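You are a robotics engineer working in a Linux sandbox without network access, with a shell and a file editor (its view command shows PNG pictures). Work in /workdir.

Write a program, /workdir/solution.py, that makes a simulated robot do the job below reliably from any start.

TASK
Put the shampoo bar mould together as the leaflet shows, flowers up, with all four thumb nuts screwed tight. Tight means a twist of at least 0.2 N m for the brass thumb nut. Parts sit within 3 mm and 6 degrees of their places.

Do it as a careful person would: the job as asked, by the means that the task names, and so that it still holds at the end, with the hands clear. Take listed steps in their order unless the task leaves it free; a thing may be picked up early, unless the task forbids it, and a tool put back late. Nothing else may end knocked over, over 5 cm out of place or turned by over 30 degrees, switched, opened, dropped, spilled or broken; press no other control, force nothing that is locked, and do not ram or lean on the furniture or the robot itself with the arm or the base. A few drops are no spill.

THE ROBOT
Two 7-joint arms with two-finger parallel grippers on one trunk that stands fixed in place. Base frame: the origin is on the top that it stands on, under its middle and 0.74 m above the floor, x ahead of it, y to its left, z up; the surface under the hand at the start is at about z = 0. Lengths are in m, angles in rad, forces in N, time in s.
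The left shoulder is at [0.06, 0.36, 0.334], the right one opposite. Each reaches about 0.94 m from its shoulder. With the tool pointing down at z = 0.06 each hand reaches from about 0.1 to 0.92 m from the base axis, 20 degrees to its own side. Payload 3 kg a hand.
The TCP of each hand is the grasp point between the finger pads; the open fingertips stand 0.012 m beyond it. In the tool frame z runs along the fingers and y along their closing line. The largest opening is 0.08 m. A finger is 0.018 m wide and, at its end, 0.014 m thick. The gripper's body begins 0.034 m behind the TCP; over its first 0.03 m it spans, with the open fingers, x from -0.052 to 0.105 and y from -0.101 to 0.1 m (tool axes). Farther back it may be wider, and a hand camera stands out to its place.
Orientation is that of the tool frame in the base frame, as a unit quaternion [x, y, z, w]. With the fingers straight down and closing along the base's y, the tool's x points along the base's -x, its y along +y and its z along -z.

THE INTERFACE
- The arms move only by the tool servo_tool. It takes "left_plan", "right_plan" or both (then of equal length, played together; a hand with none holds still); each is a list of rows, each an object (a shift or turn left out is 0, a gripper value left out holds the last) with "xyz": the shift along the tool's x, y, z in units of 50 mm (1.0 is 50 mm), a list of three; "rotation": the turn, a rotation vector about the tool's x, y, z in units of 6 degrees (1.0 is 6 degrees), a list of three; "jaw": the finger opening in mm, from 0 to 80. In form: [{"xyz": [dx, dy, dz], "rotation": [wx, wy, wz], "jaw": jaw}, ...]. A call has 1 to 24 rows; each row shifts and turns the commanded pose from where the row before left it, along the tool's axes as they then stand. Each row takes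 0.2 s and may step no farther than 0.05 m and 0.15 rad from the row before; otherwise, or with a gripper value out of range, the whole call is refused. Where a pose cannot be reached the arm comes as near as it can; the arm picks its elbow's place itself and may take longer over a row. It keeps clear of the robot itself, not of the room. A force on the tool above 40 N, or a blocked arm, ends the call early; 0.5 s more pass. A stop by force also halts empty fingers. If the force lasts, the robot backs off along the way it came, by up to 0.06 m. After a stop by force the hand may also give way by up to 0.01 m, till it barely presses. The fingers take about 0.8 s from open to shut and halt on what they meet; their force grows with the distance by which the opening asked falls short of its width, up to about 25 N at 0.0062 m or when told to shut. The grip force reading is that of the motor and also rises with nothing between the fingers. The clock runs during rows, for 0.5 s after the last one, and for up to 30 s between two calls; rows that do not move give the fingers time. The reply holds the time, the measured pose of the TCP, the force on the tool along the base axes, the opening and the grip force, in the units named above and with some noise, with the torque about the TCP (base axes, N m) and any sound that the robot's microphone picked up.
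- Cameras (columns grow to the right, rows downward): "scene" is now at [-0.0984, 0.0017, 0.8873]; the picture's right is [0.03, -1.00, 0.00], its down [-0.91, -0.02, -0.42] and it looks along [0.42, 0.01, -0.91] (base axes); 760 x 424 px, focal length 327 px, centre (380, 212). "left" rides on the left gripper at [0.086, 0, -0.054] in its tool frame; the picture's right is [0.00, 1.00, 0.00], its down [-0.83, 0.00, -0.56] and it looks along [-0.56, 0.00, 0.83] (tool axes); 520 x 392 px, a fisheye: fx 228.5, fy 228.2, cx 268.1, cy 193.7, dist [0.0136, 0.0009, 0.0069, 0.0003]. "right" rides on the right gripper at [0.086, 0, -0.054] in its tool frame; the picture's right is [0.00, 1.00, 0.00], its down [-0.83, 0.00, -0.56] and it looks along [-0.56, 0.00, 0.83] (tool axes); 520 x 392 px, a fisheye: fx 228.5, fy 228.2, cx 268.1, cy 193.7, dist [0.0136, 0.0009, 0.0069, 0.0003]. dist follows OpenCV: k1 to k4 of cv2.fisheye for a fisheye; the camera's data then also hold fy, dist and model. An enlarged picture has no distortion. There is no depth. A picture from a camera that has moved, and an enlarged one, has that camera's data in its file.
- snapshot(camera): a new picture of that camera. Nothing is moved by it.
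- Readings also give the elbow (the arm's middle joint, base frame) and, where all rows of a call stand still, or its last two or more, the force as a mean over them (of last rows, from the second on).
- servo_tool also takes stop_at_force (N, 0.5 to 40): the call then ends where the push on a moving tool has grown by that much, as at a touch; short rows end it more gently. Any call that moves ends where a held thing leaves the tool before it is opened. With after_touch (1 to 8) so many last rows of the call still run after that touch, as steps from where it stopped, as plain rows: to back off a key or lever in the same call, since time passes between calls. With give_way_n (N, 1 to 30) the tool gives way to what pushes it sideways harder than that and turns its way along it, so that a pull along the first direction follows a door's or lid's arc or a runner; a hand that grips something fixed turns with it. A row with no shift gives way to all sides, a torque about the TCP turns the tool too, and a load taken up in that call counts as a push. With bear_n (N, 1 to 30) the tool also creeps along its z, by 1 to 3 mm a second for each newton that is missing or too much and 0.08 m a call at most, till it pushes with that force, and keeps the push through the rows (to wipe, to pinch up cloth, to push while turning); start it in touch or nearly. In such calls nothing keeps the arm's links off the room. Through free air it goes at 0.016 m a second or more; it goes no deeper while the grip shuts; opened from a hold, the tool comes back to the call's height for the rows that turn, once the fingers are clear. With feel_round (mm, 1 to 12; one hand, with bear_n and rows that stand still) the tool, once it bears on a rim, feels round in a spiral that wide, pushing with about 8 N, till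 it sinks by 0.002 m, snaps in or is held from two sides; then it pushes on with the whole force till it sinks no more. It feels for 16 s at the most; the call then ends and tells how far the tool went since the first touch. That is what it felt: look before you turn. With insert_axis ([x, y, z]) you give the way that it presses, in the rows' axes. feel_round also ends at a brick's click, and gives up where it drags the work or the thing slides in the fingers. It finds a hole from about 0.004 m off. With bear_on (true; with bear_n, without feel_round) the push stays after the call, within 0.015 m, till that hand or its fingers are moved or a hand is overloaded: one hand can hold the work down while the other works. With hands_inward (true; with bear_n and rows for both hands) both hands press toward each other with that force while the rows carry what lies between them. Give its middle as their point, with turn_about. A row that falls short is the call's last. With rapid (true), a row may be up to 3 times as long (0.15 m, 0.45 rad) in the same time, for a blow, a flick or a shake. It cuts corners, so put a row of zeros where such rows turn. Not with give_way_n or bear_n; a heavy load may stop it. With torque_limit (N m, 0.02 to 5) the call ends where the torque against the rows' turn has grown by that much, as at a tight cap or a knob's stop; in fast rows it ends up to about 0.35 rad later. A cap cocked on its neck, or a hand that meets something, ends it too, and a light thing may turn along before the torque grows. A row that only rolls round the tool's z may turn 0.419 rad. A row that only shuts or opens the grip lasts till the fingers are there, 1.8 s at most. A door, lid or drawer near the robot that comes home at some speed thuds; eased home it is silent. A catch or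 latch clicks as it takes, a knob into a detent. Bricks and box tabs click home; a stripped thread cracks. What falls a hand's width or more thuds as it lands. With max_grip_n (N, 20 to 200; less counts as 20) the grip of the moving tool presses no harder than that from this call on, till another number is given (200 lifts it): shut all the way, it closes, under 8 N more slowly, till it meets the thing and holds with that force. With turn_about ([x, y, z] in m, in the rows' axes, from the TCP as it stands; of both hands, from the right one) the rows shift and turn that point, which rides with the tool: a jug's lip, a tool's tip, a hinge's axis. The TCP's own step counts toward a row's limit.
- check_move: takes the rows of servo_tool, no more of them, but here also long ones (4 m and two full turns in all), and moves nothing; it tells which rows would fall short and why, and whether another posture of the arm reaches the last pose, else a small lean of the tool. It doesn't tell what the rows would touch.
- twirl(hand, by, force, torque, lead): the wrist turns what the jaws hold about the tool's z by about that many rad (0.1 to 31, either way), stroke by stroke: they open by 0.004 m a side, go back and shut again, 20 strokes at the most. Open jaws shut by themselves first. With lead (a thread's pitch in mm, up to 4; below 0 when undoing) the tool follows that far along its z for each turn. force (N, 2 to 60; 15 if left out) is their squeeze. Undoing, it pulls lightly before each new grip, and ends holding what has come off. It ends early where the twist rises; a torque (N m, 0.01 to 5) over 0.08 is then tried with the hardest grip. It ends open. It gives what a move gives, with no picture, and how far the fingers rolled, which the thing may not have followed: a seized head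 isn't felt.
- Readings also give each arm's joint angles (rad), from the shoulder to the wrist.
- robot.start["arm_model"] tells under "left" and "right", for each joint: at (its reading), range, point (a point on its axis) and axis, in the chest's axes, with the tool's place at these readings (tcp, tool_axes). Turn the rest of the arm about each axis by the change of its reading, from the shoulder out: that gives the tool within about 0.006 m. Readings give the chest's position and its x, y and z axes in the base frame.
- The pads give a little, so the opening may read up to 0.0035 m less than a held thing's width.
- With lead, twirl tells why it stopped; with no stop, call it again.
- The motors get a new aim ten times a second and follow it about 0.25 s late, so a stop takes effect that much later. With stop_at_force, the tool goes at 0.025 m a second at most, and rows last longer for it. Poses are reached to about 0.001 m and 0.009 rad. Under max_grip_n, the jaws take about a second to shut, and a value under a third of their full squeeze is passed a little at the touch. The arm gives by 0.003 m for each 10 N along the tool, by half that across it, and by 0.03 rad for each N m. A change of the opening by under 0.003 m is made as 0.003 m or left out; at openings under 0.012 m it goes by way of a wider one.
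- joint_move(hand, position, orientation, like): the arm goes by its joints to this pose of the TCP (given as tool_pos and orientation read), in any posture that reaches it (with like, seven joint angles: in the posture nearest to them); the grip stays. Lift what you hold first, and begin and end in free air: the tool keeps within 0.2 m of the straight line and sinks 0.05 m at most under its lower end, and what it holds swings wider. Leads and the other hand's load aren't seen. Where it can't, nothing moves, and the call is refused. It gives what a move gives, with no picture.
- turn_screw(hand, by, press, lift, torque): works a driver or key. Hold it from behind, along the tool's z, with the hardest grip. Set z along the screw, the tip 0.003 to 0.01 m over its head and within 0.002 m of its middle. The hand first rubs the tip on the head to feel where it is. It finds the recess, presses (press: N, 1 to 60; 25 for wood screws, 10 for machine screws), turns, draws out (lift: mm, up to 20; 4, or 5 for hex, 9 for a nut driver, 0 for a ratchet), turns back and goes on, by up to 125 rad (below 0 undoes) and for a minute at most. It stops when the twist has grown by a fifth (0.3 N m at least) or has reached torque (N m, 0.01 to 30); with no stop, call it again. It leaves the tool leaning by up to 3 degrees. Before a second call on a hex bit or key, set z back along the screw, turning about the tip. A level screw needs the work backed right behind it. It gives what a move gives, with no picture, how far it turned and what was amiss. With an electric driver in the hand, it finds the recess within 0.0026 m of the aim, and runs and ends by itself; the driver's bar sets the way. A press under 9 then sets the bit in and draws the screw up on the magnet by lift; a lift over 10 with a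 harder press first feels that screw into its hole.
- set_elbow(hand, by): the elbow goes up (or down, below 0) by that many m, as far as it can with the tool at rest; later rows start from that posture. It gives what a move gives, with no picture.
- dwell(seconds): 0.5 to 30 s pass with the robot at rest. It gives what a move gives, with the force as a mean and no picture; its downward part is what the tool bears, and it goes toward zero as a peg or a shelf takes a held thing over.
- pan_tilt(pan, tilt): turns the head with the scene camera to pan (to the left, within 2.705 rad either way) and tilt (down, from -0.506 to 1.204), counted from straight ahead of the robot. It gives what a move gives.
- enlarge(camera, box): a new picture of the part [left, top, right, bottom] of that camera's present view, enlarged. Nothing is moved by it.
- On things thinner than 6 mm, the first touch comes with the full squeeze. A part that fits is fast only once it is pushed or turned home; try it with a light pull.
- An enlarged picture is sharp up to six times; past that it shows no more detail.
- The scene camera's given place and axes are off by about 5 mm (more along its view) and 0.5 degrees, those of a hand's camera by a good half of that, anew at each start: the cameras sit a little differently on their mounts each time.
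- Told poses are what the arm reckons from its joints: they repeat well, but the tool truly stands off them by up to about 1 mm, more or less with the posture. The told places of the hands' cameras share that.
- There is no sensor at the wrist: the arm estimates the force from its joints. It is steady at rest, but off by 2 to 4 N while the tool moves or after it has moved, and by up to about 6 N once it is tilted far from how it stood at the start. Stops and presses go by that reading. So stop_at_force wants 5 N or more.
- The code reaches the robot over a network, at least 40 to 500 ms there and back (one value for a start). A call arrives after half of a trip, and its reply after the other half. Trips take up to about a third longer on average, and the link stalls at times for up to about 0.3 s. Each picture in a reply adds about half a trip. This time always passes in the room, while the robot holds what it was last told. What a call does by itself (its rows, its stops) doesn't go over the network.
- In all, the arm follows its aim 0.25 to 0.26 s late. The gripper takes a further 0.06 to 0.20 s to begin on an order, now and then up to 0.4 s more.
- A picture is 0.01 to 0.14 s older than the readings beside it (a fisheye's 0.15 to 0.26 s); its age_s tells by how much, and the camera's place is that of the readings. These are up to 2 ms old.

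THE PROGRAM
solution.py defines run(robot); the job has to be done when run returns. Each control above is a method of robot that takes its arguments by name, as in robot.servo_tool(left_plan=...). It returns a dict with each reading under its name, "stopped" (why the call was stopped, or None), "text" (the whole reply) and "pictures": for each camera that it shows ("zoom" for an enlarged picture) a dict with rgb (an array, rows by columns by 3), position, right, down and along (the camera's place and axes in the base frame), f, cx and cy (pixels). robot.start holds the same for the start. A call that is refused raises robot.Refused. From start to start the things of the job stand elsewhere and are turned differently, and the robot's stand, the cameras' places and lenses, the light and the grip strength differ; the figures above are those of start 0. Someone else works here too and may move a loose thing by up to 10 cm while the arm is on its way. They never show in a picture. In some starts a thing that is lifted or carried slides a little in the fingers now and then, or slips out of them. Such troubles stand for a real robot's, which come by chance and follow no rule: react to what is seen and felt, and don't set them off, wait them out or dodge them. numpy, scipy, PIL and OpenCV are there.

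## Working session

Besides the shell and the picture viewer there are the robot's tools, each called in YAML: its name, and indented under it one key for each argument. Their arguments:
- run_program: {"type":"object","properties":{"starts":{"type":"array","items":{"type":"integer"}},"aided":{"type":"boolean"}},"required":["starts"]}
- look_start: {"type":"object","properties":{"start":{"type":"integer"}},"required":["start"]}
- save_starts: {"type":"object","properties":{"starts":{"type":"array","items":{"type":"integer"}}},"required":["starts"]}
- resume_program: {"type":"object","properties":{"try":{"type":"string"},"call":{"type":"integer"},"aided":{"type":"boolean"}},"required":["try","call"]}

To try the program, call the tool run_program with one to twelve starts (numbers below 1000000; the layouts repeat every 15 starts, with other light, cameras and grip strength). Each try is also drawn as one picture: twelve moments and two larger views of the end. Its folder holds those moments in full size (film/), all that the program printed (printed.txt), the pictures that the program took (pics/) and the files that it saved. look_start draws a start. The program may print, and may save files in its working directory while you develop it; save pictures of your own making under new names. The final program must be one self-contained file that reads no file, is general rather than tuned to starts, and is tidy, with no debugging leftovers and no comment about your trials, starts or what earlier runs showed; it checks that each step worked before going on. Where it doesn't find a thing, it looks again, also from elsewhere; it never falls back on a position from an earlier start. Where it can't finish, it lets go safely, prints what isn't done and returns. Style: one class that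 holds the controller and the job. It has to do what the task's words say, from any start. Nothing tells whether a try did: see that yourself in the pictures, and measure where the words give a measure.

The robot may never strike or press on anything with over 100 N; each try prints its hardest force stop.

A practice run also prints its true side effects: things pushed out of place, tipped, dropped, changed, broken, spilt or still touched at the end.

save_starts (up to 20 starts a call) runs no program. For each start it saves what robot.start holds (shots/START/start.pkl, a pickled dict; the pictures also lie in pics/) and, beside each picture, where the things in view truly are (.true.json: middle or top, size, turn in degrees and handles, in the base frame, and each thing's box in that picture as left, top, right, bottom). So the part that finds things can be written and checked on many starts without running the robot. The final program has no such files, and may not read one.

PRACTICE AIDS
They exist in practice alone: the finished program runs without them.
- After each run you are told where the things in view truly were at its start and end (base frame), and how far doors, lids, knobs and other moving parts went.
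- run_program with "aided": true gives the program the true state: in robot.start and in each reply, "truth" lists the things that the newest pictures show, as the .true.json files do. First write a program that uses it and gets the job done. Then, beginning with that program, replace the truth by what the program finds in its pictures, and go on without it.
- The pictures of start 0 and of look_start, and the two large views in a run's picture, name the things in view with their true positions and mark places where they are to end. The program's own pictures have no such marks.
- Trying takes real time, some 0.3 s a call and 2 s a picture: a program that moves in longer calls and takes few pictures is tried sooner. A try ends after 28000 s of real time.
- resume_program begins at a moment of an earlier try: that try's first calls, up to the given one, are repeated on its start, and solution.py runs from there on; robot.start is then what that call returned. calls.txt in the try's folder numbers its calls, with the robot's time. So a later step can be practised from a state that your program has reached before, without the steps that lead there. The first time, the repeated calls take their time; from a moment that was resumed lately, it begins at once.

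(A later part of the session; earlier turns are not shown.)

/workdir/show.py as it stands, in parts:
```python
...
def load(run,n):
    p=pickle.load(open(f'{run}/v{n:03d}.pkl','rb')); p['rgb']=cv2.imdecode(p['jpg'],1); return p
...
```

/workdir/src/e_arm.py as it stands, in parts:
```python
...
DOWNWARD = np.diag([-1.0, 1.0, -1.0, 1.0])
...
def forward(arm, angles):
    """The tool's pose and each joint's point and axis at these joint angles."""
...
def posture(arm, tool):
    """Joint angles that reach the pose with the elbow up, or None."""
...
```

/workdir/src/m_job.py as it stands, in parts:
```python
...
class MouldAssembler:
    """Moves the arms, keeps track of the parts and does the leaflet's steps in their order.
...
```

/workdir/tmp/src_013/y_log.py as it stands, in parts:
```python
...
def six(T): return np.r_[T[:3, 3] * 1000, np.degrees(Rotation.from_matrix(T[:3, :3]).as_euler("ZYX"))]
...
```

```bash
cd /workdir && cat src/c_edges.py src/d_search.py
```

```text
# ---------------------------------------------------------------- measuring with edges

COLOUR_AXES = np.array([[0.45, 0.9, 0.55], [0.75, -0.9, 0.55], [0.35, 0.0, -1.1]], np.float32)
STEP = 0.5


def make_lens(picture):
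    return Record(pose=camera_pose(picture), dist=picture.get("dist"),
                  size=np.array(picture["rgb"].shape[1::-1]),
                  focal=np.array([picture["f"], picture.get("fy", picture["f"])]),
                  centre=np.array([picture["cx"], picture["cy"]]) - 0.5)


def make_view(picture):
    """A picture with its camera, prepared for finding edges."""
    smooth = cv2.GaussianBlur(np.asarray(picture["rgb"], np.float32), (0, 0), 0.8)
    mixed = smooth @ COLOUR_AXES
    lit = cv2.blur(smooth.max(2), (9, 9)) > 8
    grain = np.median(np.linalg.norm(np.diff(mixed, axis=1), axis=2)[lit[:, 1:]])
    usable = cv2.erode(lit.astype(np.uint8), np.ones((9, 9)), borderValue=0) > 0
    return changed(make_lens(picture), rgb=smooth, mixed=mixed, grain=max(grain, 0.5),
                   usable=usable, screens=joined([]))


def project(view, points):
    """Pixel coordinates of points in the base frame; far outside for those behind the camera."""
    local = (points - view.pose[:3, 3]) @ view.pose[:3, :3]
    if view.dist is None:
        scale = 1 / np.maximum(local[..., 2], 1e-4)
    else:
        radius = np.hypot(local[..., 0], local[..., 1]) + 1e-9
        angle = np.arctan2(radius, local[..., 2])
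        scale = angle * np.polyval([*view.dist[::-1], 1], angle ** 2) / radius
    return local[..., :2] * scale[..., None] * view.focal + view.centre


def in_sight(view, pixels):
    column, row = np.moveaxis(np.clip(pixels, 0, view.size - 1).round().astype(int), -1, 0)
    return view.usable[row, column]


def read(image, pixels):
    """The image's values at an array of pixel coordinates with at least one row."""
    pixels = pixels.astype(np.float32)
    return cv2.remap(image, pixels[..., 0], pixels[..., 1], cv2.INTER_LINEAR,
                     borderMode=cv2.BORDER_REPLICATE)


def visible_edges(view, members, screens):
    """Where the view should show clean edges of the members, a list of (shape, pose)."""
    eye = view.pose[:3, 3]
    found = []
    for index, (form, pose) in enumerate(members):
        vectors = form.edges[:, :18].reshape(-1, 6, 3) @ pose[:3, :3].T
        radius = form.edges[:, 18:]
        points = vectors[:, 0] + pose[:3, 3]
        points += radius * unit(np.cross(vectors[:, 1], eye - points))
        facing = np.einsum("nfi,ni->nf", vectors[:, 2:4], eye - points) > 0
        pixels = project(view, points)
        keep = (facing.any(1) | (radius[:, 0] != 0)) & in_sight(view, pixels)
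        points, vectors, facing, pixels = points[keep], vectors[keep], facing[keep], pixels[keep]
        slope = np.stack([project(view, points + 1e-5 * axis) - pixels for axis in np.eye(3)], 2)
        along = np.einsum("nui,ni->nu", slope, vectors[:, 1]) / 1e-5
        normal = unit(along[:, ::-1] * [1, -1])
        pull = np.einsum("nu,nui->ni", normal, slope) / 1e-5
        widths = np.abs(np.einsum("nfi,ni->nf", vectors[:, 4:6], pull))
        blurred = (facing & (widths > 0.5) & (widths < 2.5)).any(1)
        others = [placed(other.boxes, at, 0.8 * MM)
                  for number, (other, at) in enumerate(members) if number != index]
        cover = joined([placed(form.boxes, pose, -0.25 * MM), screens, view.screens] + others)
        keep = ~blurred & ~hidden(points, eye, cover)
        weight = np.minimum(1, np.linalg.norm(along, axis=1) * SPACING * MM / 3)
        found.append(np.column_stack([points, pixels, normal, pull, weight,
                                      np.full(len(points), index), ~facing.all(1)])[keep])
    found = np.vstack(found)
    return Record(points=found[:, :3], pixels=found[:, 3:5], normal=found[:, 5:7],
                  pull=found[:, 7:10], weight=found[:, 10], member=found[:, 11],
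                  outline=found[:, 12] > 0)


def contrast(view, edges, reach):
    """How much of an edge the picture shows at each step across each sample, in units of grain."""
    offsets = np.arange(-reach - STEP, reach + 1.5 * STEP, STEP)
    if not len(edges.pixels):
        return np.zeros((0, len(offsets) - 2))
    track = edges.pixels[:, None] + offsets[:, None] * edges.normal[:, None]
    along = 1.5 * edges.normal[:, None, ::-1] * [1, -1]
    before, middle, after = (read(view.mixed, track + side * along) for side in (-1, 0, 1))
    mean = (before + middle + after) / 3
    across = np.linalg.norm(mean[:, 2:] - mean[:, :-2], axis=2) / (2 * STEP)
    lengthwise = np.linalg.norm(after - before, axis=2)[:, 1:-1] / 3
    return np.maximum(across - 0.7 * lengthwise, 0) / view.grain * in_sight(view, track[:, 1:-1])


def certainty(strength):
    return strength ** 2 / (strength ** 2 + 3.0 ** 2)


def nearest_edges(view, edges, reach):
    """For each sample, the offset of the likeliest edge in pixels and how sure that edge is."""
    profile = contrast(view, edges, reach)
    offsets = np.arange(-reach, reach + STEP / 2, STEP)[1:-1]
    before, middle, after = profile[:, :-2], profile[:, 1:-1], profile[:, 2:]
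    peaks = np.where((middle > before) & (middle >= after), middle, 0)
    best = (np.sqrt(peaks) * np.exp(-(offsets / reach) ** 2)).argmax(1)
    before, middle, after, peak = (values[np.arange(len(best)), best]
                                   for values in (before, middle, after, peaks))
    fine = np.clip((after - before) / (2 * (2 * middle - before - after) + 1e-9), -0.5, 0.5)
    return offsets[best] + STEP * fine, certainty(peak)


def leverage(edges, axes, about):
    """Pixels that each sample moves across its edge for each component of a twist."""
    return np.hstack([edges.pull @ axes, np.cross(edges.points - about, edges.pull) @ axes])


def best_twist(profile, rates, weight, doubt):
    """The twist within the doubt that lays the samples on the most edges, by random search."""
    generator = np.random.default_rng(0)
    rows, middle = np.arange(len(profile)), profile.shape[1] // 2
    padded = np.pad(certainty(profile), ((0, 0), (1, 1))).astype(np.float32)
    seeds, width = np.zeros((1, 6)), 1.0
    for blur in (5.0, 3.0, 2.0, 1.0):
        table = cv2.GaussianBlur(padded, (0, 1), blur)
        tries = seeds[generator.integers(len(seeds), size=1200)]
        tries = np.vstack([seeds, tries + generator.normal(size=tries.shape) * doubt * width])
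        columns = np.clip((tries @ rates.T / STEP).round().astype(int) + middle + 1,
                          0, padded.shape[1] - 1)
        score = table[rows, columns] @ weight * (1 - 0.006 * ((tries / doubt) ** 2).sum(1))
        seeds, width = tries[np.argsort(-score)[:12]], width * 0.35
    return seeds[0]


def spread(across, up, tilt, turn):
    """How far a pose may be off, from mm and degrees."""
    return np.array([across * MM, across * MM, up * MM, tilt * DEG, tilt * DEG, turn * DEG])


def fit(views, members, pose, doubt, screens=(), axes=np.eye(3), rough=True):
    """Fit the pose of a rigid group of members, each a (shape, pose in the group), to the views.

    The doubt says how far the pose may be off, along and about the axes.
    """
    doubt, screens = np.array(doubt, float), joined(screens)
    middle = apply(members[0][1], members[0][0].middle)
    drift = np.zeros(6)

    def edges_in(view):
        return visible_edges(view, [(form, pose @ at) for form, at in members], screens)

    for scale in (1.0, 0.4) if rough else ():
        seen = [edges_in(view) for view in views]
        rates = np.vstack([leverage(edges, axes, apply(pose, middle)) for edges in seen])
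        if len(rates) < 8:
            break
        reach = int(np.clip(2 * scale * np.linalg.norm(rates * doubt, axis=1).max(), 4, 70))
        profile = np.vstack([contrast(view, edges, reach) for view, edges in zip(views, seen)])
        weight = np.concatenate([edges.weight for edges in seen])
        thin = slice(None, None, len(rates) // 500 + 1)
        twist = best_twist(profile[thin], rates[thin], weight[thin], doubt * scale)
        pose, drift = nudged(pose, twist, axes, apply(pose, middle)), drift + twist
    for reach in (4, 3, 2.5, 2.5):
        seen = [edges_in(view) for view in views]
        rates = np.vstack([leverage(edges, axes, apply(pose, middle)) for edges in seen])
        offset, sure = np.hstack([nearest_edges(view, edges, reach)
                                  for view, edges in zip(views, seen)])
        weight = np.concatenate([edges.weight for edges in seen])
        twist = robust_step(rates, offset, weight * sure, reach / 4, drift, doubt)
        pose, drift = nudged(pose, twist, axes, apply(pose, middle)), drift + twist
    agree = sure * (np.abs(offset - rates @ twist) < 1.2)
    share = weight[:, None] * rates ** 2
    return Record(pose=pose, amount=weight.sum(), support=agree @ weight / (weight.sum() + 1e-9),
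                  by_axis=agree @ share / (share.sum(0) + 1e-9))


def robust_step(rates, offset, weight, tolerance, drift, doubt):
    """The step that best explains the offsets, with outliers damped and the doubt as a prior."""
    step = np.zeros(len(doubt))
    for _ in range(5):
        trust = weight / (1 + ((offset - rates @ step) / tolerance) ** 2)
        knowledge = rates.T @ (rates * trust[:, None]) + np.diag(doubt ** -2.0)
        step = np.linalg.solve(knowledge, rates.T @ (trust * offset) - drift / doubt ** 2)
    return step


def fit_mount(views, members, pose):
    """The correction of a hand camera's told pose that makes its views of one thing agree."""
    doubt = np.array([4 * MM] * 3 + [0.5 * DEG] * 3
                      + [20 * MM, 20 * MM, 0.05 * MM, 0.05 * DEG, 0.05 * DEG, 5 * DEG])
    fits = [fit([view], members, pose, spread(5, 3, 0.3, 1.5)) for view in views]
    seen = [visible_edges(view, [(form, found.pose @ at) for form, at in members], joined([]))
            for view, found in zip(views, fits)]
    matches = [nearest_edges(view, edges, 2.5) for view, edges in zip(views, seen)]
    weight = np.concatenate([edges.weight * sure for edges, (_, sure) in zip(seen, matches)])
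    mount, drift = np.eye(4), np.zeros(12)
    for tolerance in (20, 3, 1, 0.7):
        rates, misses = [], []
        for view, found, edges, (offset, _) in zip(views, fits, seen, matches):
            camera = changed(view, pose=view.pose @ mount)
            now = Record(pull=edges.pull, points=apply(pose @ inverse(found.pose), edges.points))
            misses.append(offset + ((edges.pixels - project(camera, now.points)) * edges.normal).sum(1))
            rates.append(np.hstack([-leverage(now, camera.pose[:3, :3], camera.pose[:3, 3]),
                                    leverage(now, np.eye(3), pose[:3, 3])]))
        rates, misses = np.vstack(rates), np.concatenate(misses)
        step = robust_step(rates, misses, weight, tolerance, drift, doubt)
        mount = mount @ nudged(np.eye(4), step[:6], np.eye(3), np.zeros(3))
        pose, drift = nudged(pose, step[6:], np.eye(3), pose[:3, 3]), drift + step
    agree = np.abs(misses - rates @ step) < 1.2
    return Record(mount=mount, pose=pose, agreement=agree @ weight / (weight.sum() + 1e-9),
                  support=min(found.support for found in fits))




# ---------------------------------------------------------------- finding things by colour
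# A colour is log(red / green), log(blue / green) and log(green), each less that of the mat.

CELL = 2 * MM
BENCH = np.stack(np.meshgrid(np.arange(-0.02, 0.64, CELL), np.arange(-0.56, 0.66, CELL),
                             indexing="ij"), -1)
COLOURS = {
    "mat": ((0.0, 0.0, -0.05), (0.025, 0.04, 0.4)),
    "table": ((0.18, -0.14, 0.3), (0.03, 0.05, 0.4)),
    "light wood": ((0.37, -0.35, 0.0), (0.05, 0.08, 0.4)),
    "dark wood": ((0.39, -0.18, -0.75), (0.07, 0.09, 0.35)),
    "pink": ((0.58, 0.19, 0.0), (0.12, 0.08, 0.4)),
    "pale": ((0.105, 0.025, 0.35), (0.04, 0.045, 0.4)),
    "cloth": ((-0.5, 0.05, -0.3), (0.12, 0.06, 0.5)),
    "brass": ((0.39, -1.25, -0.3), (0.1, 0.3, 0.5)),
}
PAINT = {"base": "light wood", "flower plate": "pink", "short wall": "dark wood",
         "long wall": "light wood", "thumb nut": "brass", "clamp bar": "pale",
         "long divider": "pale", "short divider": "pale"}
KINDS = list(PAINT)[1:]


def colours_at(views, points):
    """The colour that one camera's views show at a grid of points; NaN where none shows it."""
    total, count = np.zeros(points.shape, np.float32), np.zeros(points.shape[:2] + (1,), np.float32)
    for view in views:
        pixels = project(view, points)
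        shown = np.all((pixels > 0) & (pixels < view.size - 1), axis=-1) & in_sight(view, pixels)
        total += read(view.rgb, pixels) * shown[..., None]
        count += shown[..., None]
    red, green, blue = np.moveaxis(np.log(total / np.where(count > 0, count, np.nan) + 4), -1, 0)
    return np.stack([red - green, blue - green, green], -1)


def level(height):
    return np.dstack([BENCH, np.full(BENCH.shape[:2], height)])


def mat_colour(views):
    """The mat's colour in these views: that of the greenest of the large surfaces."""
    colours = colours_at(views, level(MAT * MM)[::3, ::3]).reshape(-1, 3)
    colours = colours[np.isfinite(colours[:, 0])]
    seeds = colours[::len(colours) // 400 + 1]
    alike = np.all(np.abs(seeds[:, None, :2] - colours[:, :2]) < (0.025, 0.05), axis=2)
    counts = alike.sum(1)
    large = counts > 0.15 * counts.max()
    greenest = large & (seeds[:, 0] < seeds[large, 0].min() + 0.04)
    return np.median(colours[alike[np.argmax(counts * greenest)]], axis=0)


def materials(colours):
    """For each name in COLOURS, how likely each of the colours is to show it."""
    likely = {name: np.exp(-0.5 * (((np.nan_to_num(colours, nan=9) - mean) / width) ** 2).sum(-1))
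              for name, (mean, width) in COLOURS.items()}
    total = sum(likely.values()) + 0.002
    return {name: (value / total).astype(np.float32) for name, value in likely.items()}


def make_sight(views):
    """One camera's views of the bench, with maps of the materials at any height."""
    mat = mat_colour(views)

    def at(points):
        return materials(colours_at(views, points) - mat)

    return Record(views=views, at=at, chart=functools.cache(lambda height: at(level(height))))


def find_patch(sight, material, height):
    """A box of this height round all that shows a material, its x pointing ahead, or None."""
    area = cv2.morphologyEx((sight.chart(MAT * MM)[material] > 0.5).astype(np.uint8), cv2.MORPH_OPEN,
                            np.ones((9, 9)))
    count, labels, stats, _ = cv2.connectedComponentsWithStats(area)
    if count < 2:
        return None
    sizes = stats[:, cv2.CC_STAT_AREA] * (np.arange(count) > 0)
    points = BENCH[(sizes > 0.1 * sizes.max())[labels]]
    yaw = wrap(cv2.minAreaRect((points / MM).astype(np.float32))[2], 90) * DEG
    local = points @ frame(yaw=yaw)[:2, :2]
    low, high = local.min(0), local.max(0)
    pose, half = frame(yaw=yaw) @ frame([*(low + high) / 2, 0]), (high - low) / 2
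    limits = np.r_[np.outer(half, [-1, 1]).ravel() / MM, 0, height]
    return Record(pose=pose, boxes=placed(blocks(limits), pose))


def matches(chart, size, count):
    """The level poses where a rectangle of this size covers the chart best and stands out of it."""
    half, border = np.array(size[:2]) / 2, 6 * MM
    reach = int((np.linalg.norm(half) + 2 * border) / CELL)
    offsets = np.stack(np.mgrid[-reach:reach + 1, -reach:reach + 1], -1) * CELL
    padded = np.pad(chart, reach)
    yaws = np.arange(0, np.pi, 3 * DEG if half[0] > 20 * MM else np.pi)
    best, best_yaw = np.full(chart.shape, -1.0), np.zeros(chart.shape)
    for yaw in yaws:
        outside = (np.abs(offsets @ frame(yaw=yaw)[:2, :2]) - half).max(-1)
        inside = np.clip(0.5 - outside / CELL, 0, 1)
        ring = (outside > CELL) & (outside < CELL + border)
        kernel = (inside / inside.sum() - 0.7 * ring / ring.sum()).astype(np.float32)
        score = cv2.matchTemplate(padded, kernel, cv2.TM_CCORR)
        best, best_yaw = np.maximum(score, best), np.where(score > best, yaw, best_yaw)
    poses = []
    while len(poses) < count and best.max() > 0.2:
        cell = np.unravel_index(best.argmax(), best.shape)
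        poses.append(frame([*BENCH[cell], 0], best_yaw[cell]))
        local = np.abs((BENCH - BENCH[cell]) @ poses[-1][:2, :2])
        best[np.all(local < np.maximum(half, 9 * MM), axis=-1)] = -1
    return poses


def resting_poses(form, pose, mat):
    """How a thing may rest at this place: on the mat, on the table or tipped over the mat's edge."""
    centre = apply(pose, form.middle)
    local = apply(inverse(mat.pose), centre)[:2]
    side = np.argmax(np.abs(local) - mat.half)
    beyond, outward = abs(local[side]) - mat.half[side], np.sign(local[side]) * mat.pose[:3, side]
    flat = frame(centre * [1, 1, 0], heading(pose))
    extent = (corners(placed(form.boxes, flat)) @ outward).max() - centre @ outward
    margin, poses = 6 * MM, []
    if beyond < margin:
        poses.append(shifted(flat, MAT * MM * UP))
    if beyond > extent - margin:
        poses.append(flat)
    if -margin < beyond < extent + margin:
        tilt = np.arcsin(min(MAT * MM / (extent + np.clip(beyond, MM, extent)), 0.65))
        tipped = nudged(flat, np.r_[0, 0, 0, tilt * np.cross(UP, outward)], np.eye(3),
                        apply(flat, form.middle))
        poses.append(shifted(tipped, -corners(placed(form.boxes, tipped))[..., 2].min() * UP))
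    return poses


def tilt_of(pose):
    return np.arccos(min(pose[2, 2], 1))


def sureness(found):
    """How well a picture bears out a fit, as a whole and in the least sure of its level ways."""
    return (found.support + found.by_axis[[0, 1, 5]].min()) / 2 * min(found.amount / 25, 1)


def fit_resting(views, form, pose, mat, across, screens):
    """The best fit of a thing that lies about near this pose."""
    members, fits = [(form, np.eye(4))], []
    for start in resting_poses(form, pose, mat):
        tipped = tilt_of(start) > 0.1 * DEG
        doubt = spread(across, 1 if tipped else 0.4, tilt_of(start) / DEG / 6 + 0.4, across / 2)
        fits.append(fit(views, members, start, doubt, screens, frame(yaw=heading(pose))[:3, :3]))
    best = max(fits, key=sureness)
    if best.support > 0.45 and best.by_axis[0] < 0.55:
        doubt = spread(0.3, 0.2, 0.1, 0.1) + [2.5 * across * MM, 0, 0, 0, 0, 0]
        fits.append(fit(views, members, best.pose, doubt, screens, best.pose[:3, :3]))
    return max(fits, key=sureness)


def paint_share(sight, kind, pose):
    """The share of a thing's top that shows its colour at this pose."""
    shares = np.stack(np.mgrid[-0.4:0.4:9j, -0.3:0.3:3j, 1:1:1j], -1)[:, :, 0]
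    return sight.at(apply(pose, shares * SHAPES[kind].size))[PAINT[kind]].mean()


def likely_places(sight, kind, count, alike):
    """Level poses where a thing's colour is seen and isn't that of the boxes that look alike."""
    size, eye = SHAPES[kind].size, sight.views[0].pose[:3, 3]
    height = round(MAT * MM + size[2] * (0.7 if "divider" in kind else 0.95), 3)
    foot = sight.chart(MAT * MM)
    chart = np.minimum(sight.chart(height)[PAINT[kind]], 1 - foot["mat"] - foot["table"])
    shown = chart > 0.1
    chart[shown] *= ~hidden(eye + (level(height)[shown] - eye) * eye[2] / (eye[2] - height), eye, alike)
    return matches(chart, size, count)


def find_room(sight):
    """The mat, the surfaces that things lie on and what else the hands have to keep clear of."""
    patch, cloth = find_patch(sight, "mat", MAT), find_patch(sight, "cloth", 50)
    pad, sheet = SHAPES["mat"], SHAPES["leaflet"]
    mat = patch and fit(sight.views, [(pad, np.eye(4))], patch.pose, spread(6, 0.1, 0.05, 0.5))
    if not mat or mat.support < 0.25:
        raise RuntimeError("the mat isn't seen")
    mat.half = pad.size[:2] / 2
    behind = mat.pose @ frame([mat.half[0] + 6 * MM, 0, 0], 90 * DEG, 0, 30 * DEG)
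    leaflet = placed(sheet.boxes, fit(sight.views, [(sheet, np.eye(4))], behind,
                                      spread(8, 0.1, 0.2, 1)).pose, MM)
    end = mat.half[1] / MM
    fences = blocks([(-800, 800, end + 175, end + 400, 0, 130),
                     (-800, 800, -end - 245, -end - 400, 0, 1000)])
    table = blocks([(-500, 1000, -1000, 1000, -50, 0)])
    return Record(mat=mat, bench=joined([placed(pad.boxes, mat.pose), table]), leaflet=leaflet,
                  fixtures=joined([leaflet, placed(fences, mat.pose)] + ([cloth.boxes] if cloth else [])))
```

```bash
cd /workdir && cat src/y_log.py plantest.py show.py dev.py t19.py; cat tmp/p1.txt tmp/p2.txt
```

```text
# ================================================================ development only
import pickle, traceback, time as _time, sys
np.set_printoptions(precision=1, suppress=True, linewidth=220)
LOG = open("log.txt", "w")
def log(*a):
    print(*a, file=LOG, flush=True)
def six(T): return np.r_[T[:3, 3] * 1000, np.degrees(Rotation.from_matrix(T[:3, :3]).as_euler("ZYX"))]
NAMES = {"mould base": "base", "brass thumb nut": "thumb nut"}
COUNT = Record(calls=0, views=0, fits=[], truth=None)
_make_view, _fit = make_view, fit
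def make_view(picture):
    view = _make_view(picture)
    view.number = COUNT.views = COUNT.views + 1
    pickle.dump({**{k: v for k, v in picture.items() if k != "rgb"}, "jpg": cv2.imencode(".png", np.asarray(picture["rgb"]))[1], "truth": COUNT.truth}, open("v%03d.pkl" % view.number, "wb"))
    return view
def kind_of(form): return next((k for k, v in SHAPES.items() if v is form), "?")
def fit(views, members, pose, doubt, screens=(), axes=np.eye(3), rough=True):
    r = _fit(views, members, pose, doubt, screens, axes, rough)
    if sys._getframe(1).f_code.co_name in QUIET: return r
    kind = kind_of(members[0][0])
    COUNT.fits.append(dict(views=[(v.number, v.pose, v.screens) for v in views], members=[(kind_of(f), a) for f, a in members], pose=pose, doubt=doubt, screens=list(screens), axes=axes, rough=rough, result=r.pose))
    d = np.r_[axes.T @ (r.pose[:3, 3] - pose[:3, 3]) * 1000, np.degrees(axes.T @ turn_between(pose, r.pose))]
    t = ""
    c = apply(r.pose, members[0][0].middle)
    th = [x for x in COUNT.truth or () if NAMES.get(x["name"], x["name"]) == kind]
    if th:
        x = min(th, key=lambda x: np.linalg.norm(c - x["centre"]))
        t = "truth-est %s yaw %.1f tilt %s" % ((x["centre"] - c) * 1000, wrap(x["yaw"] - heading(r.pose) / DEG, 180), x["tilt"])
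    log("    fit#%d v%s %s %s d %s sup %.2f n %.0f" % (len(COUNT.fits) - 1, [v.number for v in views], kind, six(r.pose), d, r.support, r.amount), t)
    return r
QUIET = set()

class Logged(MouldAssembler):
    def call(self, control, **a):
        try:
            r = super().call(control, **a)
        except RuntimeError as e:
            log("  REFUSED", e); raise
        COUNT.calls += 1
        if r.get("truth") is not None and r.get("pictures"): COUNT.truth = r["truth"]
        h = a.get("hand") or next((h for h in HANDS if h + "_plan" in a), None)
        if h:
            extra = {k: v for k, v in a.items() if k not in ("hand", "position", "orientation", "like") and "plan" not in k}
            t = r["text"]
            log("  %d %.1fs %s %s %s w %.1f F %s T %s %s %s" % (COUNT.calls, r["time"], control[:5], h[0], six(self.tool(h) @ DOWNWARD), self.opening(h) * 1000, np.array(r[h + "_contact_force"]), np.round(r[h + "_wrist_torque"], 2).tolist(), extra or "", "STOP " + r["stopped"][:150] if r["stopped"] else ""))
            odd = [l for l in t.split("\n") if l and not l.startswith(("left_", "right_", "time", "chest", "head", "truth", "right joints", "left joints", "hardest", "stops so", "stopped in"))]
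            if odd: log("      |", " / ".join(odd)[:600])
        return r
    def take(self, plan):
        log("TAKE", plan.part.kind, six(plan.part.pose), plan.hand, "grip", six(plan.grip.pose @ DOWNWARD), "roll %.0f cost %.1f open %.0f/%.0f drop %.1f" % (plan.grip.roll / DEG, plan.cost, plan.pick.opening / MM, plan.put.opening / MM, plan.put.height / MM))
        super().take(plan)
    def fill(self, seat):
        t = _time.time()
        try:
            super().fill(seat)
        except RuntimeError as e:
            log("MISHAP", e, [(x["name"], x["centre"], x["yaw"], x["tilt"]) for x in COUNT.truth or () if NAMES.get(x["name"], x["name"]) == seat.kind]); print("mishap at call", COUNT.calls, e); raise
        finally:
            pickle.dump(COUNT.fits, open("fits.pkl", "wb"))
            log("FILL", seat.kind, "filled", len(self.filled), "real %.0f s" % (_time.time() - t))
    def calibrate(self, hand):
        super().calibrate(hand)
        log("MOUNT", hand, six(self.arms[hand].mount), six(self.base))

def run(robot):
    job = Job(robot)
    try:
        job.work()
    except Exception:
        print(traceback.format_exc()[-700:])
    print("filled", len(job.filled), "calls", COUNT.calls, "views", COUNT.views, "time", job.reading["time"])
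    pickle.dump(COUNT.fits, open("fits.pkl", "wb"))
# offline: survey from recorded tiles (runs/014), then plan the whole job
import sys
from show import *
C=pickle.load(open('tmp/colours.pkl','rb'))
NAMES = {"mould base": "base", "brass thumb nut": "thumb nut"}
def six(T): return np.r_[T[:3,3]*1000,np.degrees(Rotation.from_matrix(T[:3,:3]).as_euler('ZYX'))]
st=pickle.load(open('shots/0/start.pkl','rb'))
for n in sys.argv[1:]:
    job=MouldAssembler(Record(start=st)); T=time.time()
    run='runs/014_start'+n
    if not os.path.exists(run): run='runs/014_start106'
    views=[make_view(load(run,k)) for k in range(2,6)]
    for v in views: v.pose=inverse(C[run]['G'])@v.pose
    s=make_sight(views); job.room=find_room(s)
    if run.endswith(n):
        job.find_base(s); job.find_parts(s); truth=C[run]['truth']
        print(n,'missing',[k for k in KINDS if job.missing(k)],'err',max(min(np.linalg.norm(apply(p.pose,SHAPES[p.kind].middle)-t['centre'])*1000 for t in truth if NAMES.get(t['name'],t['name'])==p.kind) for p in job.loose).round(1),'%.1fs'%(time.time()-T))
    else:
        truth=json.load(open(f'shots/{n}/pics/000_scene.true.json'))['things']
        sh=frame((np.array(next(t['centre'] for t in truth if t['name']=='long divider'))-[0.493,0.11,0])*[1,1,0])
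        r=job.room; r.mat.pose=sh@r.mat.pose; r.bench=placed(r.bench,sh); r.fixtures=placed(r.fixtures,sh)
    for t in truth:
        kind=NAMES.get(t['name'],t['name']); pose=frame([*t['centre'][:2],t['foot_top_z'][0]],t['yaw']*DEG)
        if kind=='base': job.base=on_mat(pose)
        elif kind in KINDS:
            if t['tilt']>2: pose=resting_poses(SHAPES[kind],pose,job.room.mat)[-1]
            job.admit(Record(kind=kind,pose=pose))
    job.holders=joined(holder_boxes(p) for p in job.loose if 'divider' in p.kind)
    out=[]; T=time.time(); worst=0
    for seat in SEATS:
        for k in range(3):
            t=time.time()
            try: plan,fits=job.choose(seat)
            except RuntimeError: out.append('NONE '+seat.kind+str([six(p.pose)[:2] for p in job.loose if p.kind==seat.kind])); job.fitted+=1; break
            finally: worst=max(worst,time.time()-t)
            if fits: job.loose=[p for p in job.loose if p is not plan.part]; job.fitted+=1; tag=''
            else: tag='STAGE%s->%s'%(six(plan.part.pose)[:2].round(),six(plan.goal)[:2].round()); plan.part.pose=plan.goal
            job.working=plan.hand; g=plan.grip
            out.append('%s%s%s%s%s:%.1f'%(tag,plan.hand[0],'o%.0f'%(g.offset/MM) if g.offset else '','p%.0f'%(g.pitch/DEG) if g.pitch else '','r%.0f'%(g.roll/DEG) if g.roll else '',plan.cost))
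            if fits: break
        if seat.kind=='thumb nut':
            try: w=job.plan_turning(seat); out.append('T%s%d'%(w.hand[0],w.steps)); job.working=w.hand
            except RuntimeError: out.append('NOTURN')
    print(n,' '.join(out),'%.1fs worst %.1f'%(time.time()-T,worst),flush=True)
# show.py run fitnumbers... : draws fits
from dev import *
import sys
def load(run,n):
    p=pickle.load(open(f'{run}/v{n:03d}.pkl','rb')); p['rgb']=cv2.imdecode(p['jpg'],1); return p
def getfit(run,k):
    f=pickle.load(open(run+'/fits.pkl','rb'))[k]
    views=[]
    for n,pose,sc in f['views']:
        v=make_view(load(run,n)); v.tool=v.pose.copy(); v.pose=pose; v.screens=sc; views.append(v)
    return f,views,[(SHAPES[k],a) for k,a in f['members']]
if __name__=='__main__':
    run=glob.glob('/workdir/runs/%03d_*'%int(sys.argv[1]))[0]; ims=[]
    for a in sys.argv[2:]:
        im=None
        for k in a.split('+'):
            f,views,mem=getfit(run,int(k))
            im=draw(views[0],[(s,f['result']@at) for s,at in mem],f['screens'],scale=float(os.environ.get('S',1.5)),img=im)
        ims.append(im)
    grid(ims,int(os.environ.get('C',2)))
import glob,pickle,json,os,time
import numpy as np
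np.set_printoptions(precision=2,suppress=True,linewidth=200)
src=''.join(open(f).read() for f in sorted(glob.glob('/workdir/src/[a-x]_*.py')))
exec(compile(src,'main','exec'))
def draw(view,members,screens=(),scale=1,g=1.4,img=None):
    im=(255*(np.clip(view.rgb,0,255)/255.)**(1/g)).astype(np.uint8)[...,::-1] if img is None else img
    im=cv2.resize(im,None,fx=scale,fy=scale,interpolation=cv2.INTER_CUBIC) if img is None else im
    e=visible_edges(view,members,joined(screens)); off,sure=nearest_edges(view,e,2.5)
    for p,o,s in zip(e.pixels,off,sure):
        c=(0,255,0) if (abs(o)<1.2 and s>0.4) else (255,0,255)
        cv2.circle(im,tuple(((p+.5)*scale-.5).round().astype(int).tolist()),0 if scale<2 else 1,c,-1)
    return im
def grid(ims,cols,name='/workdir/tmp/m.png'):
    H=max(i.shape[0] for i in ims);W=max(i.shape[1] for i in ims)
    M=np.zeros((H*((len(ims)+cols-1)//cols),W*cols,3),np.uint8)
    for k,i in enumerate(ims): M[k//cols*H:k//cols*H+i.shape[0],k%cols*W:k%cols*W+i.shape[1]]=i
    cv2.imwrite(name,M)
def six(T): return np.r_[T[:3,3]*1000,np.degrees(Rotation.from_matrix(T[:3,:3]).as_euler('ZYX'))]
from show import *
import sys
C=pickle.load(open('tmp/colours.pkl','rb'))
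st=pickle.load(open('shots/0/start.pkl','rb'))
job=MouldAssembler(Record(start=st))
print({h:(job.arms[h].low,job.arms[h].high,job.arms[h].points[1]) for h in HANDS})
rods=[]
for n in range(15):
    f=[g for g in (f'shots/{n}/pics/000_scene.true.json',) if os.path.exists(g)]
    if not f: print('no',n); continue
    T=json.load(open(f[0]))['things']
    t=next(t for t in T if t['name']=='mould base'); B=frame([*t['centre'][:2],0.0082],t['yaw']*DEG)
    R=[apply(B,[x*MM,y*MM,0])[:2] for x,y in RODS]
    print(n,t['centre'],t['yaw'],'near rods',[(r*1000).round() for r in R if r[0]<0.21],'nuts',[(np.array(t['centre'][:2])*1000).round().astype(int).tolist() for t in T if 'nut' in t['name']])
    rods+=[r for r in R if r[0]<0.19]
for r in rods:
    print((r*1000).round())
    for hand,arm in job.arms.items():
        c=np.r_[r,0.102]; offset=c-arm.points[1]
        middle = np.arctan2(offset[1], offset[0]) + arm.side * (arm.low[6] + arm.high[6]) / 2
        o=[]
        for yaw in middle - ROLL_STEP * np.arange(-6, 7):
            T=frame(c,yaw)@DOWNWARD; q=posture(arm,T)
            if q is None: o.append('  x  '); continue
            o.append('%2.0f/%2.0f'%(gap(placed(PALM,T),HEAD_POST,0.099)*1000,gap(limbs(arm,q),HEAD_POST,0.099)*1000))
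        print('   ',hand[0],' '.join(o), 'overhead', job.overhead(hand,frame(c,middle)@DOWNWARD) is not None and (job.overhead(hand,frame(c,middle)@DOWNWARD)[:2,3]*1000-r*1000).round())
106 missing ['thumb nut'] err 1.0 7.3s
106 r:4.2 l:12.3 lo14:2.9 lo14p-12:5.1 lo14:2.7 ro14:2.5 rr9:4.5 ro27:3.7 ro-27:2.9 l:3.7 lo-14p12:5.8 l:0.1 Tl10 l:2.4 Tl10 l:4.6 Tl10 NONE thumb nut[array([ 164.12, -176.43])] NOTURN 29.8s worst 14.3
107 missing ['clamp bar'] err 1.5 8.0s
107 ro14:5.6 l:12.0 r:4.3 lp12:4.9 r:3.0 r:1.7 rr6:6.3 ro27:3.7 ro27:2.6 lp12:6.5 lo27:3.8 r:7.9 Tr2 l:4.1 Tl10 l:6.0 Tl10 STAGE[ 195. -315.]->[268. 310.]lp35r-9:12.9 r:3.9 Tr10 16.6s worst 3.1
108 missing [] err 0.9 6.0s
108 r:4.2 r:12.8 ro-42:6.6 l:3.0 lo14:1.1 l:3.5 lo-42r-9:7.0 ro27:5.2 ro-27:2.9 ro14p24:9.0 l:5.0 NONE thumb nut[array([ 213.3, -191.8]), array([ 214.42, -125.58]), array([ 251.32, -285.51]), array([135.68, -47.58])] NOTURN r:5.8 Tr8 l:1.5 Tl10 l:2.9 Tl10 109.5s worst 80.9
109 missing ['clamp bar'] err 2.8 5.3s
109 lo14:7.1 lo-42:10.7 l:3.0 lo14:2.8 l:1.9 l:0.3 lo-14r-6:7.6 lo-27:2.6 lo27:2.6 l:2.5 lo-27:4.0 l:0.0 Tl10 STAGE[ 199. -170.]->[358. 271.]lp25:5.0 l:0.6 Tl10 STAGE[71. 43.]->[358. 271.]lp15:9.1 r:4.1 Tr5 NONE thumb nut[array([  58.36, -233.08])] Tr10 13.0s worst 2.3
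111 missing ['clamp bar'] err 8.2 5.1s
111 r:4.2 l:12.6 l:2.7 lo14p12:6.1 r:2.1 r:0.1 rr9:6.3 ro27:3.7 ro27:3.1 l:3.8 STAGE[435. 518.]->[314. 313.]lo14p12r-9:9.8 ro27:5.1 l:1.5 Tl10 l:0.1 Tl10 STAGE[ 249. -315.]->[394. 272.]l:4.4 r:14.4 NOTURN STAGE[ 157. -179.]->[394. 272.]lp-15:6.8 l:1.3 Tl10 18.2s worst 2.8
112 missing [] err 2.7 4.4s
112 l:4.2 l:10.9 l:2.1 l:0.3 l:2.1 ro14:2.2 ro14r9:5.2 ro27:3.7 ro-27:2.9 l:4.0 l:2.2 l:1.0 Tl10 r:7.8 Tr4 l:7.1 Tl10 STAGE[ 312. -301.]->[438. 270.]lr-9:5.3 l:0.3 Tl10 12.5s worst 2.9
0 r:5.1 l:12.0 lo14:2.9 r:2.7 r:0.7 r:0.0 rr6:8.4 ro27:3.7 ro-27:2.8 l:3.8 lo42:4.8 r:1.5 Tr10 l:3.7 Tl10 STAGE[ 240. -320.]->[357. 271.]l:4.4 r:5.1 Tr4 NONE thumb nut[array([ 125., -241.])] Tr10 14.9s worst 2.8
5 r:4.7 l:11.9 l:2.1 lo14:1.0 l:1.9 lo-27:1.9 lr-9:5.0 lo-27:2.6 lo-27:2.6 l:2.4 l:2.2 STAGE[ 246. -110.]->[437. 221.]lp-15:4.9 r:1.8 Tr10 l:3.6 Tl10 l:2.3 Tl10 STAGE[ 119. -213.]->[437. 221.]lp-25:8.7 l:0.2 Tl10 13.6s worst 2.1
114 missing [] err 1.3 7.7s
114 l:5.4 l:10.7 lo14:3.1 lo14:1.0 STAGE[401. 299.]->[ 238. -170.]lo110p-12:8.1 l:0.2 l:0.5 lo14r-6:6.8 lo-27:2.6 lo27:2.6 lo-27:3.8 l:2.8 l:0.8 Tl10 r:7.1 Tr4 STAGE[  64. -120.]->[358. -50.]lp35:10.1 l:1.8 Tl10 STAGE[ 113. -210.]->[358. -50.]lp-25:9.0 l:1.8 Tl10 17.7s worst 2.9
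115 missing [] err 3.0 6.2s
115 ro14:5.2 l:11.8 l:1.9 l:1.2 l:1.8 lo-27:1.5 lr-6:6.1 lo-27:2.6 lo-27:3.1 l:2.2 l:2.2 l:2.5 Tl10 STAGE[ 135. -187.]->[238. 210.]rp25:7.3 r:2.1 Tr10 STAGE[ 268. -156.]->[238. 210.]lp35:8.6 r:5.4 Tr10 STAGE[ 258. -396.]->[238. 210.]rp35:7.0 r:2.1 Tr10 14.8s worst 2.2
116 missing [] err 1.0 5.9s
116 l:4.2 l:10.9 r:3.2 l:2.7 l:1.8 lo14:1.0 lr-9:5.7 lo-27:2.8 lo-27:2.6 lo-14p12:5.9 lo14:4.5 l:0.3 Tl10 r:7.4 Tr4 l:1.6 Tl10 l:2.9 Tl10 13.9s worst 2.3
117 missing [] err 1.7 5.9s
117 ro14:5.5 l:12.1 l:2.1 lo14:0.9 l:2.1 l:0.3 lr-6:6.2 lo-27:2.6 lo27:2.6 l:2.5 l:2.3 r:2.3 Tr6 l:1.5 Tl10 l:2.3 Tl10 STAGE[ 201. -255.]->[438. 310.]lp-35:15.7 l:0.1 Tl10 11.9s worst 2.1
119 missing [] err 1.7 6.4s
119 r:4.2 l:12.2 l:2.2 l:0.6 STAGE[357. 307.]->[358. 351.]ro-110:19.0 r:0.1 ro-27:4.6 ro27r6:7.6 ro27:3.7 ro-27:3.0 l:3.7 STAGE[417. 515.]->[358. -89.]lo-14:1.4 l:2.5 l:0.1 Tl10 l:1.3 Tl10 STAGE[ 201. -152.]->[318. -49.]lp-15:3.3 r:5.3 Tr5 STAGE[ 144. -199.]->[318. -49.]lp-25:7.6 l:1.6 Tl10 16.5s worst 2.9
13 ro14:4.9 l:12.1 ro-27:5.0 l:2.9 l:1.9 l:0.3 lr-6:7.6 lo-27:2.7 lo-27:2.6 lp24:7.5 l:3.0 r:2.6 Tr10 STAGE[ 244. -106.]->[397. 271.]l:1.9 r:4.1 Tr5 l:2.2 Tl10 STAGE[  96. -159.]->[397. 271.]lp-15:7.6 l:0.4 Tl10 21.8s worst 3.3
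```

View /workdir/start0/pics/000_scene.png

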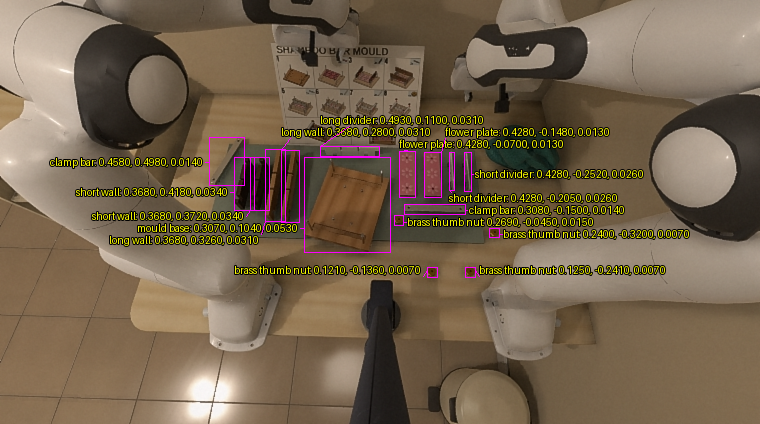

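```bash
cd /workdir && cat > t20.py <<'E'
from show import *
st=pickle.load(open('shots/0/start.pkl','rb'))
job=MouldAssembler(Record(start=st))
for h,arm in job.arms.items():
    q=posture(arm,arm.rest); print(h,q,arm.low,arm.high,arm.zero); P,pts,ax=forward(arm,q); print(pts.round(3))
    for q in ([0.9,0,-1.0,1.15,0,1.2,0.],[0.9,0,-1.0,1.25,0,1.65,0.],[0.9,-0.2,-1.0,1.25,0,1.65,0.]):
        P,pts,ax=forward(arm,np.array(q)); print(q,six(P@DOWNWARD),pts[[3,5,6]].round(3).tolist())
E
python t20.py; grep -n "joint" runs/013_start0/log.txt | head -20; head -30 runs/013_start0/calls.txt
```

```text
left [-0.14 -0.52 -0.    1.91 -0.    1.76  0.04] [-2.76 -1.63 -1.06  0.12 -1.26 -0.48 -3.5 ] [2.76 1.63 1.06 3.02 1.26 3.02 1.93] [ 0.22  0.12  0.12  2.02 -0.02  1.    0.35]
[[ 0.06  0.36  0.33]
 [ 0.06  0.36  0.33]
 [-0.1   0.34  0.61]
 [-0.03  0.35  0.65]
 [ 0.33  0.4   0.8 ]
 [ 0.33  0.4   0.8 ]
 [ 0.42  0.41  0.69]]
[0.9, 0, -1.0, 1.15, 0, 1.2, 0.0] [665.4  420.78 799.6    5.73 -45.35  -0.  ] [[0.142, 0.368, 0.65], [0.457, 0.4, 0.882], [0.595, 0.414, 0.87]]
[0.9, 0, -1.0, 1.25, 0, 1.65, 0.0] [613.16 415.54 669.74   5.73 -13.84  -0.  ] [[0.142, 0.368, 0.65], [0.479, 0.402, 0.85], [0.589, 0.413, 0.767]]
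[0.9, -0.2, -1.0, 1.25, 0, 1.65, 0.0] [568.   472.45 722.73   8.71 -19.8  -10.24] [[0.103, 0.418, 0.653], [0.412, 0.486, 0.885], [0.532, 0.485, 0.815]]
right [-0.14 -0.52 -0.    1.91 -0.    1.76  0.04] [-2.76 -1.63 -1.06  0.12 -1.26 -0.48 -3.5 ] [2.76 1.63 1.06 3.02 1.26 3.02 1.93] [ 0.15 -0.2   0.09  2.47  0.02  0.87  0.22]
[[ 0.06 -0.36  0.33]
 [ 0.06 -0.36  0.33]
 [-0.1  -0.34  0.61]
 [-0.03 -0.35  0.65]
 [ 0.33 -0.4   0.8 ]
 [ 0.33 -0.4   0.8 ]
 [ 0.42 -0.41  0.69]]
[0.9, 0, -1.0, 1.15, 0, 1.2, 0.0] [ 665.5  -420.54  799.58   -5.73  -45.36    0.01] [[0.142, -0.368, 0.65], [0.457, -0.4, 0.882], [0.595, -0.413, 0.87]]
[0.9, 0, -1.0, 1.25, 0, 1.65, 0.0] [ 613.21 -415.29  669.71   -5.73  -13.85    0.01] [[0.142, -0.368, 0.65], [0.479, -0.402, 0.85], [0.589, -0.413, 0.767]]
[0.9, -0.2, -1.0, 1.25, 0, 1.65, 0.0] [ 568.06 -472.2   722.7    -8.7   -19.8    10.24] [[0.103, -0.418, 0.653], [0.412, -0.486, 0.885], [0.532, -0.485, 0.815]]
1:  1 2.1s joint l [420.  410.5 594.4   9.8  -0.2  -0. ] w 80.1 F [ 0.1  0.  -1. ] T [0.21, 0.04, 0.1]  
2:  2 4.2s joint r [ 420.1 -410.1  594.4   -9.8   -0.1    0.1] w 80.1 F [ 0.1 -2.2 -0.7] T [0.29, 0.21, 0.03]  
3:  4 8.7s joint l [ 306.7  103.8  209.7 -176.    -0.2   -0.2] w 80.1 F [0.9 0.6 0.7] T [0.0, 0.02, -0.01]  
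4:  6 12.2s joint l [306.9 103.9 209.9 -86.    0.    0. ] w 80.1 F [-0.4  0.9 -0.4] T [-0.11, -0.2, -0.05]  
5:  8 15.7s joint l [306.9 104.  209.6   4.    0.3   0.2] w 80.1 F [-0.7 -0.2 -0.5] T [0.04, -0.06, -0.07]  
11:  10 19.0s joint l [419.9 410.4 594.5   9.9   0.    0. ] w 80.1 F [-0.2 -0.1 -0.7] T [0.03, -0.02, 0.01]  
12:  11 23.1s joint r [ 306.9  104.   209.6 -167.9    0.2    0.3] w 80.1 F [-1.2 -1.2 -0.4] T [0.33, -0.09, -0.02]  
13:  13 26.7s joint r [307.3 103.7 209.6 101.8  -0.1  -0.3] w 80.1 F [-2.1  0.4  0. ] T [-0.01, -0.19, -0.01]  
14:  15 30.2s joint r [307.1 103.7 209.7  11.9  -0.2   0.1] w 80.1 F [-1.2 -0.4  0.4] T [0.17, -0.16, -0.05]  
21:  17 35.9s joint r [427.5 -69.3 209.6   0.1   0.2   0. ] w 80.1 F [ 0.1 -2.3  0.7] T [0.4, 0.06, 0.01]  
30:  26 50.1s joint r [312.4 130.4 210.1 -13.6  -0.1   0.4] w 47.5 F [ 0.2 -2.   0.5] T [0.32, -0.01, -0.08]  
47:  37 66.6s joint r [ 419.8 -410.3  594.5  -10.1    0.     0. ] w 61.6 F [-0.9 -0.8  1.3] T [0.27, 0.07, -0.09]  
48:  38 70.6s joint l [ 427.7 -148.2  209.3  179.9   -0.1    0.1] w 80.1 F [0.3 0.  0. ] T [0.14, 0.04, 0.04]  
57:  47 87.2s joint l [300.3  77.  209.8 -13.9   0.2  -0. ] w 47.5 F [ 0.1  0.4 -1.2] T [0.07, -0.16, 0.12]  
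74:  58 101.6s joint l [420.  411.1 594.7  10.    0.   -0.1] w 52.6 F [ 0.6  0.6 -1.3] T [-0.02, 0.04, -0.07]  
75:  59 105.3s joint r [ 367.1  371.9  209.5 -179.8    0.2    0.2] w 61.6 F [ 0.1 -0.6  0.4] T [0.18, 0.03, 0.06]  
84:  68 119.7s joint r [390.1  84.  210.4  76.6   0.2  -0. ] w 11.7 F [0.9 0.2 0.2] T [0.18, 0.25, -0.01]  
109:  85 139.6s joint r [ 419.3 -410.   594.1  -10.2   -0.2    0.1] w 25.7 F [-0.4 -0.9  0.1] T [0.21, 0.1, 0.0]  
110:  86 141.9s joint l [383.5 418.  209.9  -0.1  11.8  -0. ] w 52.6 F [ 0.5 -0.5  0. ] T [0.02, 0.04, 0.06]  
119:  95 155.4s joint l [ 224.1  122.   209.8 -103.8   11.9    0.1] w 12.1 F [ 1.2  1.7 -1.4] T [-0.14, 0.16, 0.08]  
1 2.1 s joint_move
2 4.2 s joint_move
3 4.5 s snapshot
4 8.7 s joint_move
5 8.9 s enlarge
6 12.2 s joint_move
7 12.4 s enlarge
8 15.7 s joint_move
9 15.9 s enlarge
10 19.0 s joint_move
11 23.1 s joint_move
12 23.4 s enlarge
13 26.7 s joint_move
14 26.9 s enlarge
15 30.2 s joint_move
16 30.5 s enlarge
17 35.9 s joint_move
18 38.4 s servo_tool
19 38.7 s enlarge
20 40.3 s servo_tool
21 42.3 s servo_tool
22 44.0 s servo_tool
23 45.6 s servo_tool
24 46.8 s servo_tool
25 48.2 s servo_tool
26 50.1 s joint_move
27 50.3 s snapshot
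28 52.4 s servo_tool
29 52.6 s snapshot
30 53.8 s servo_tool
```

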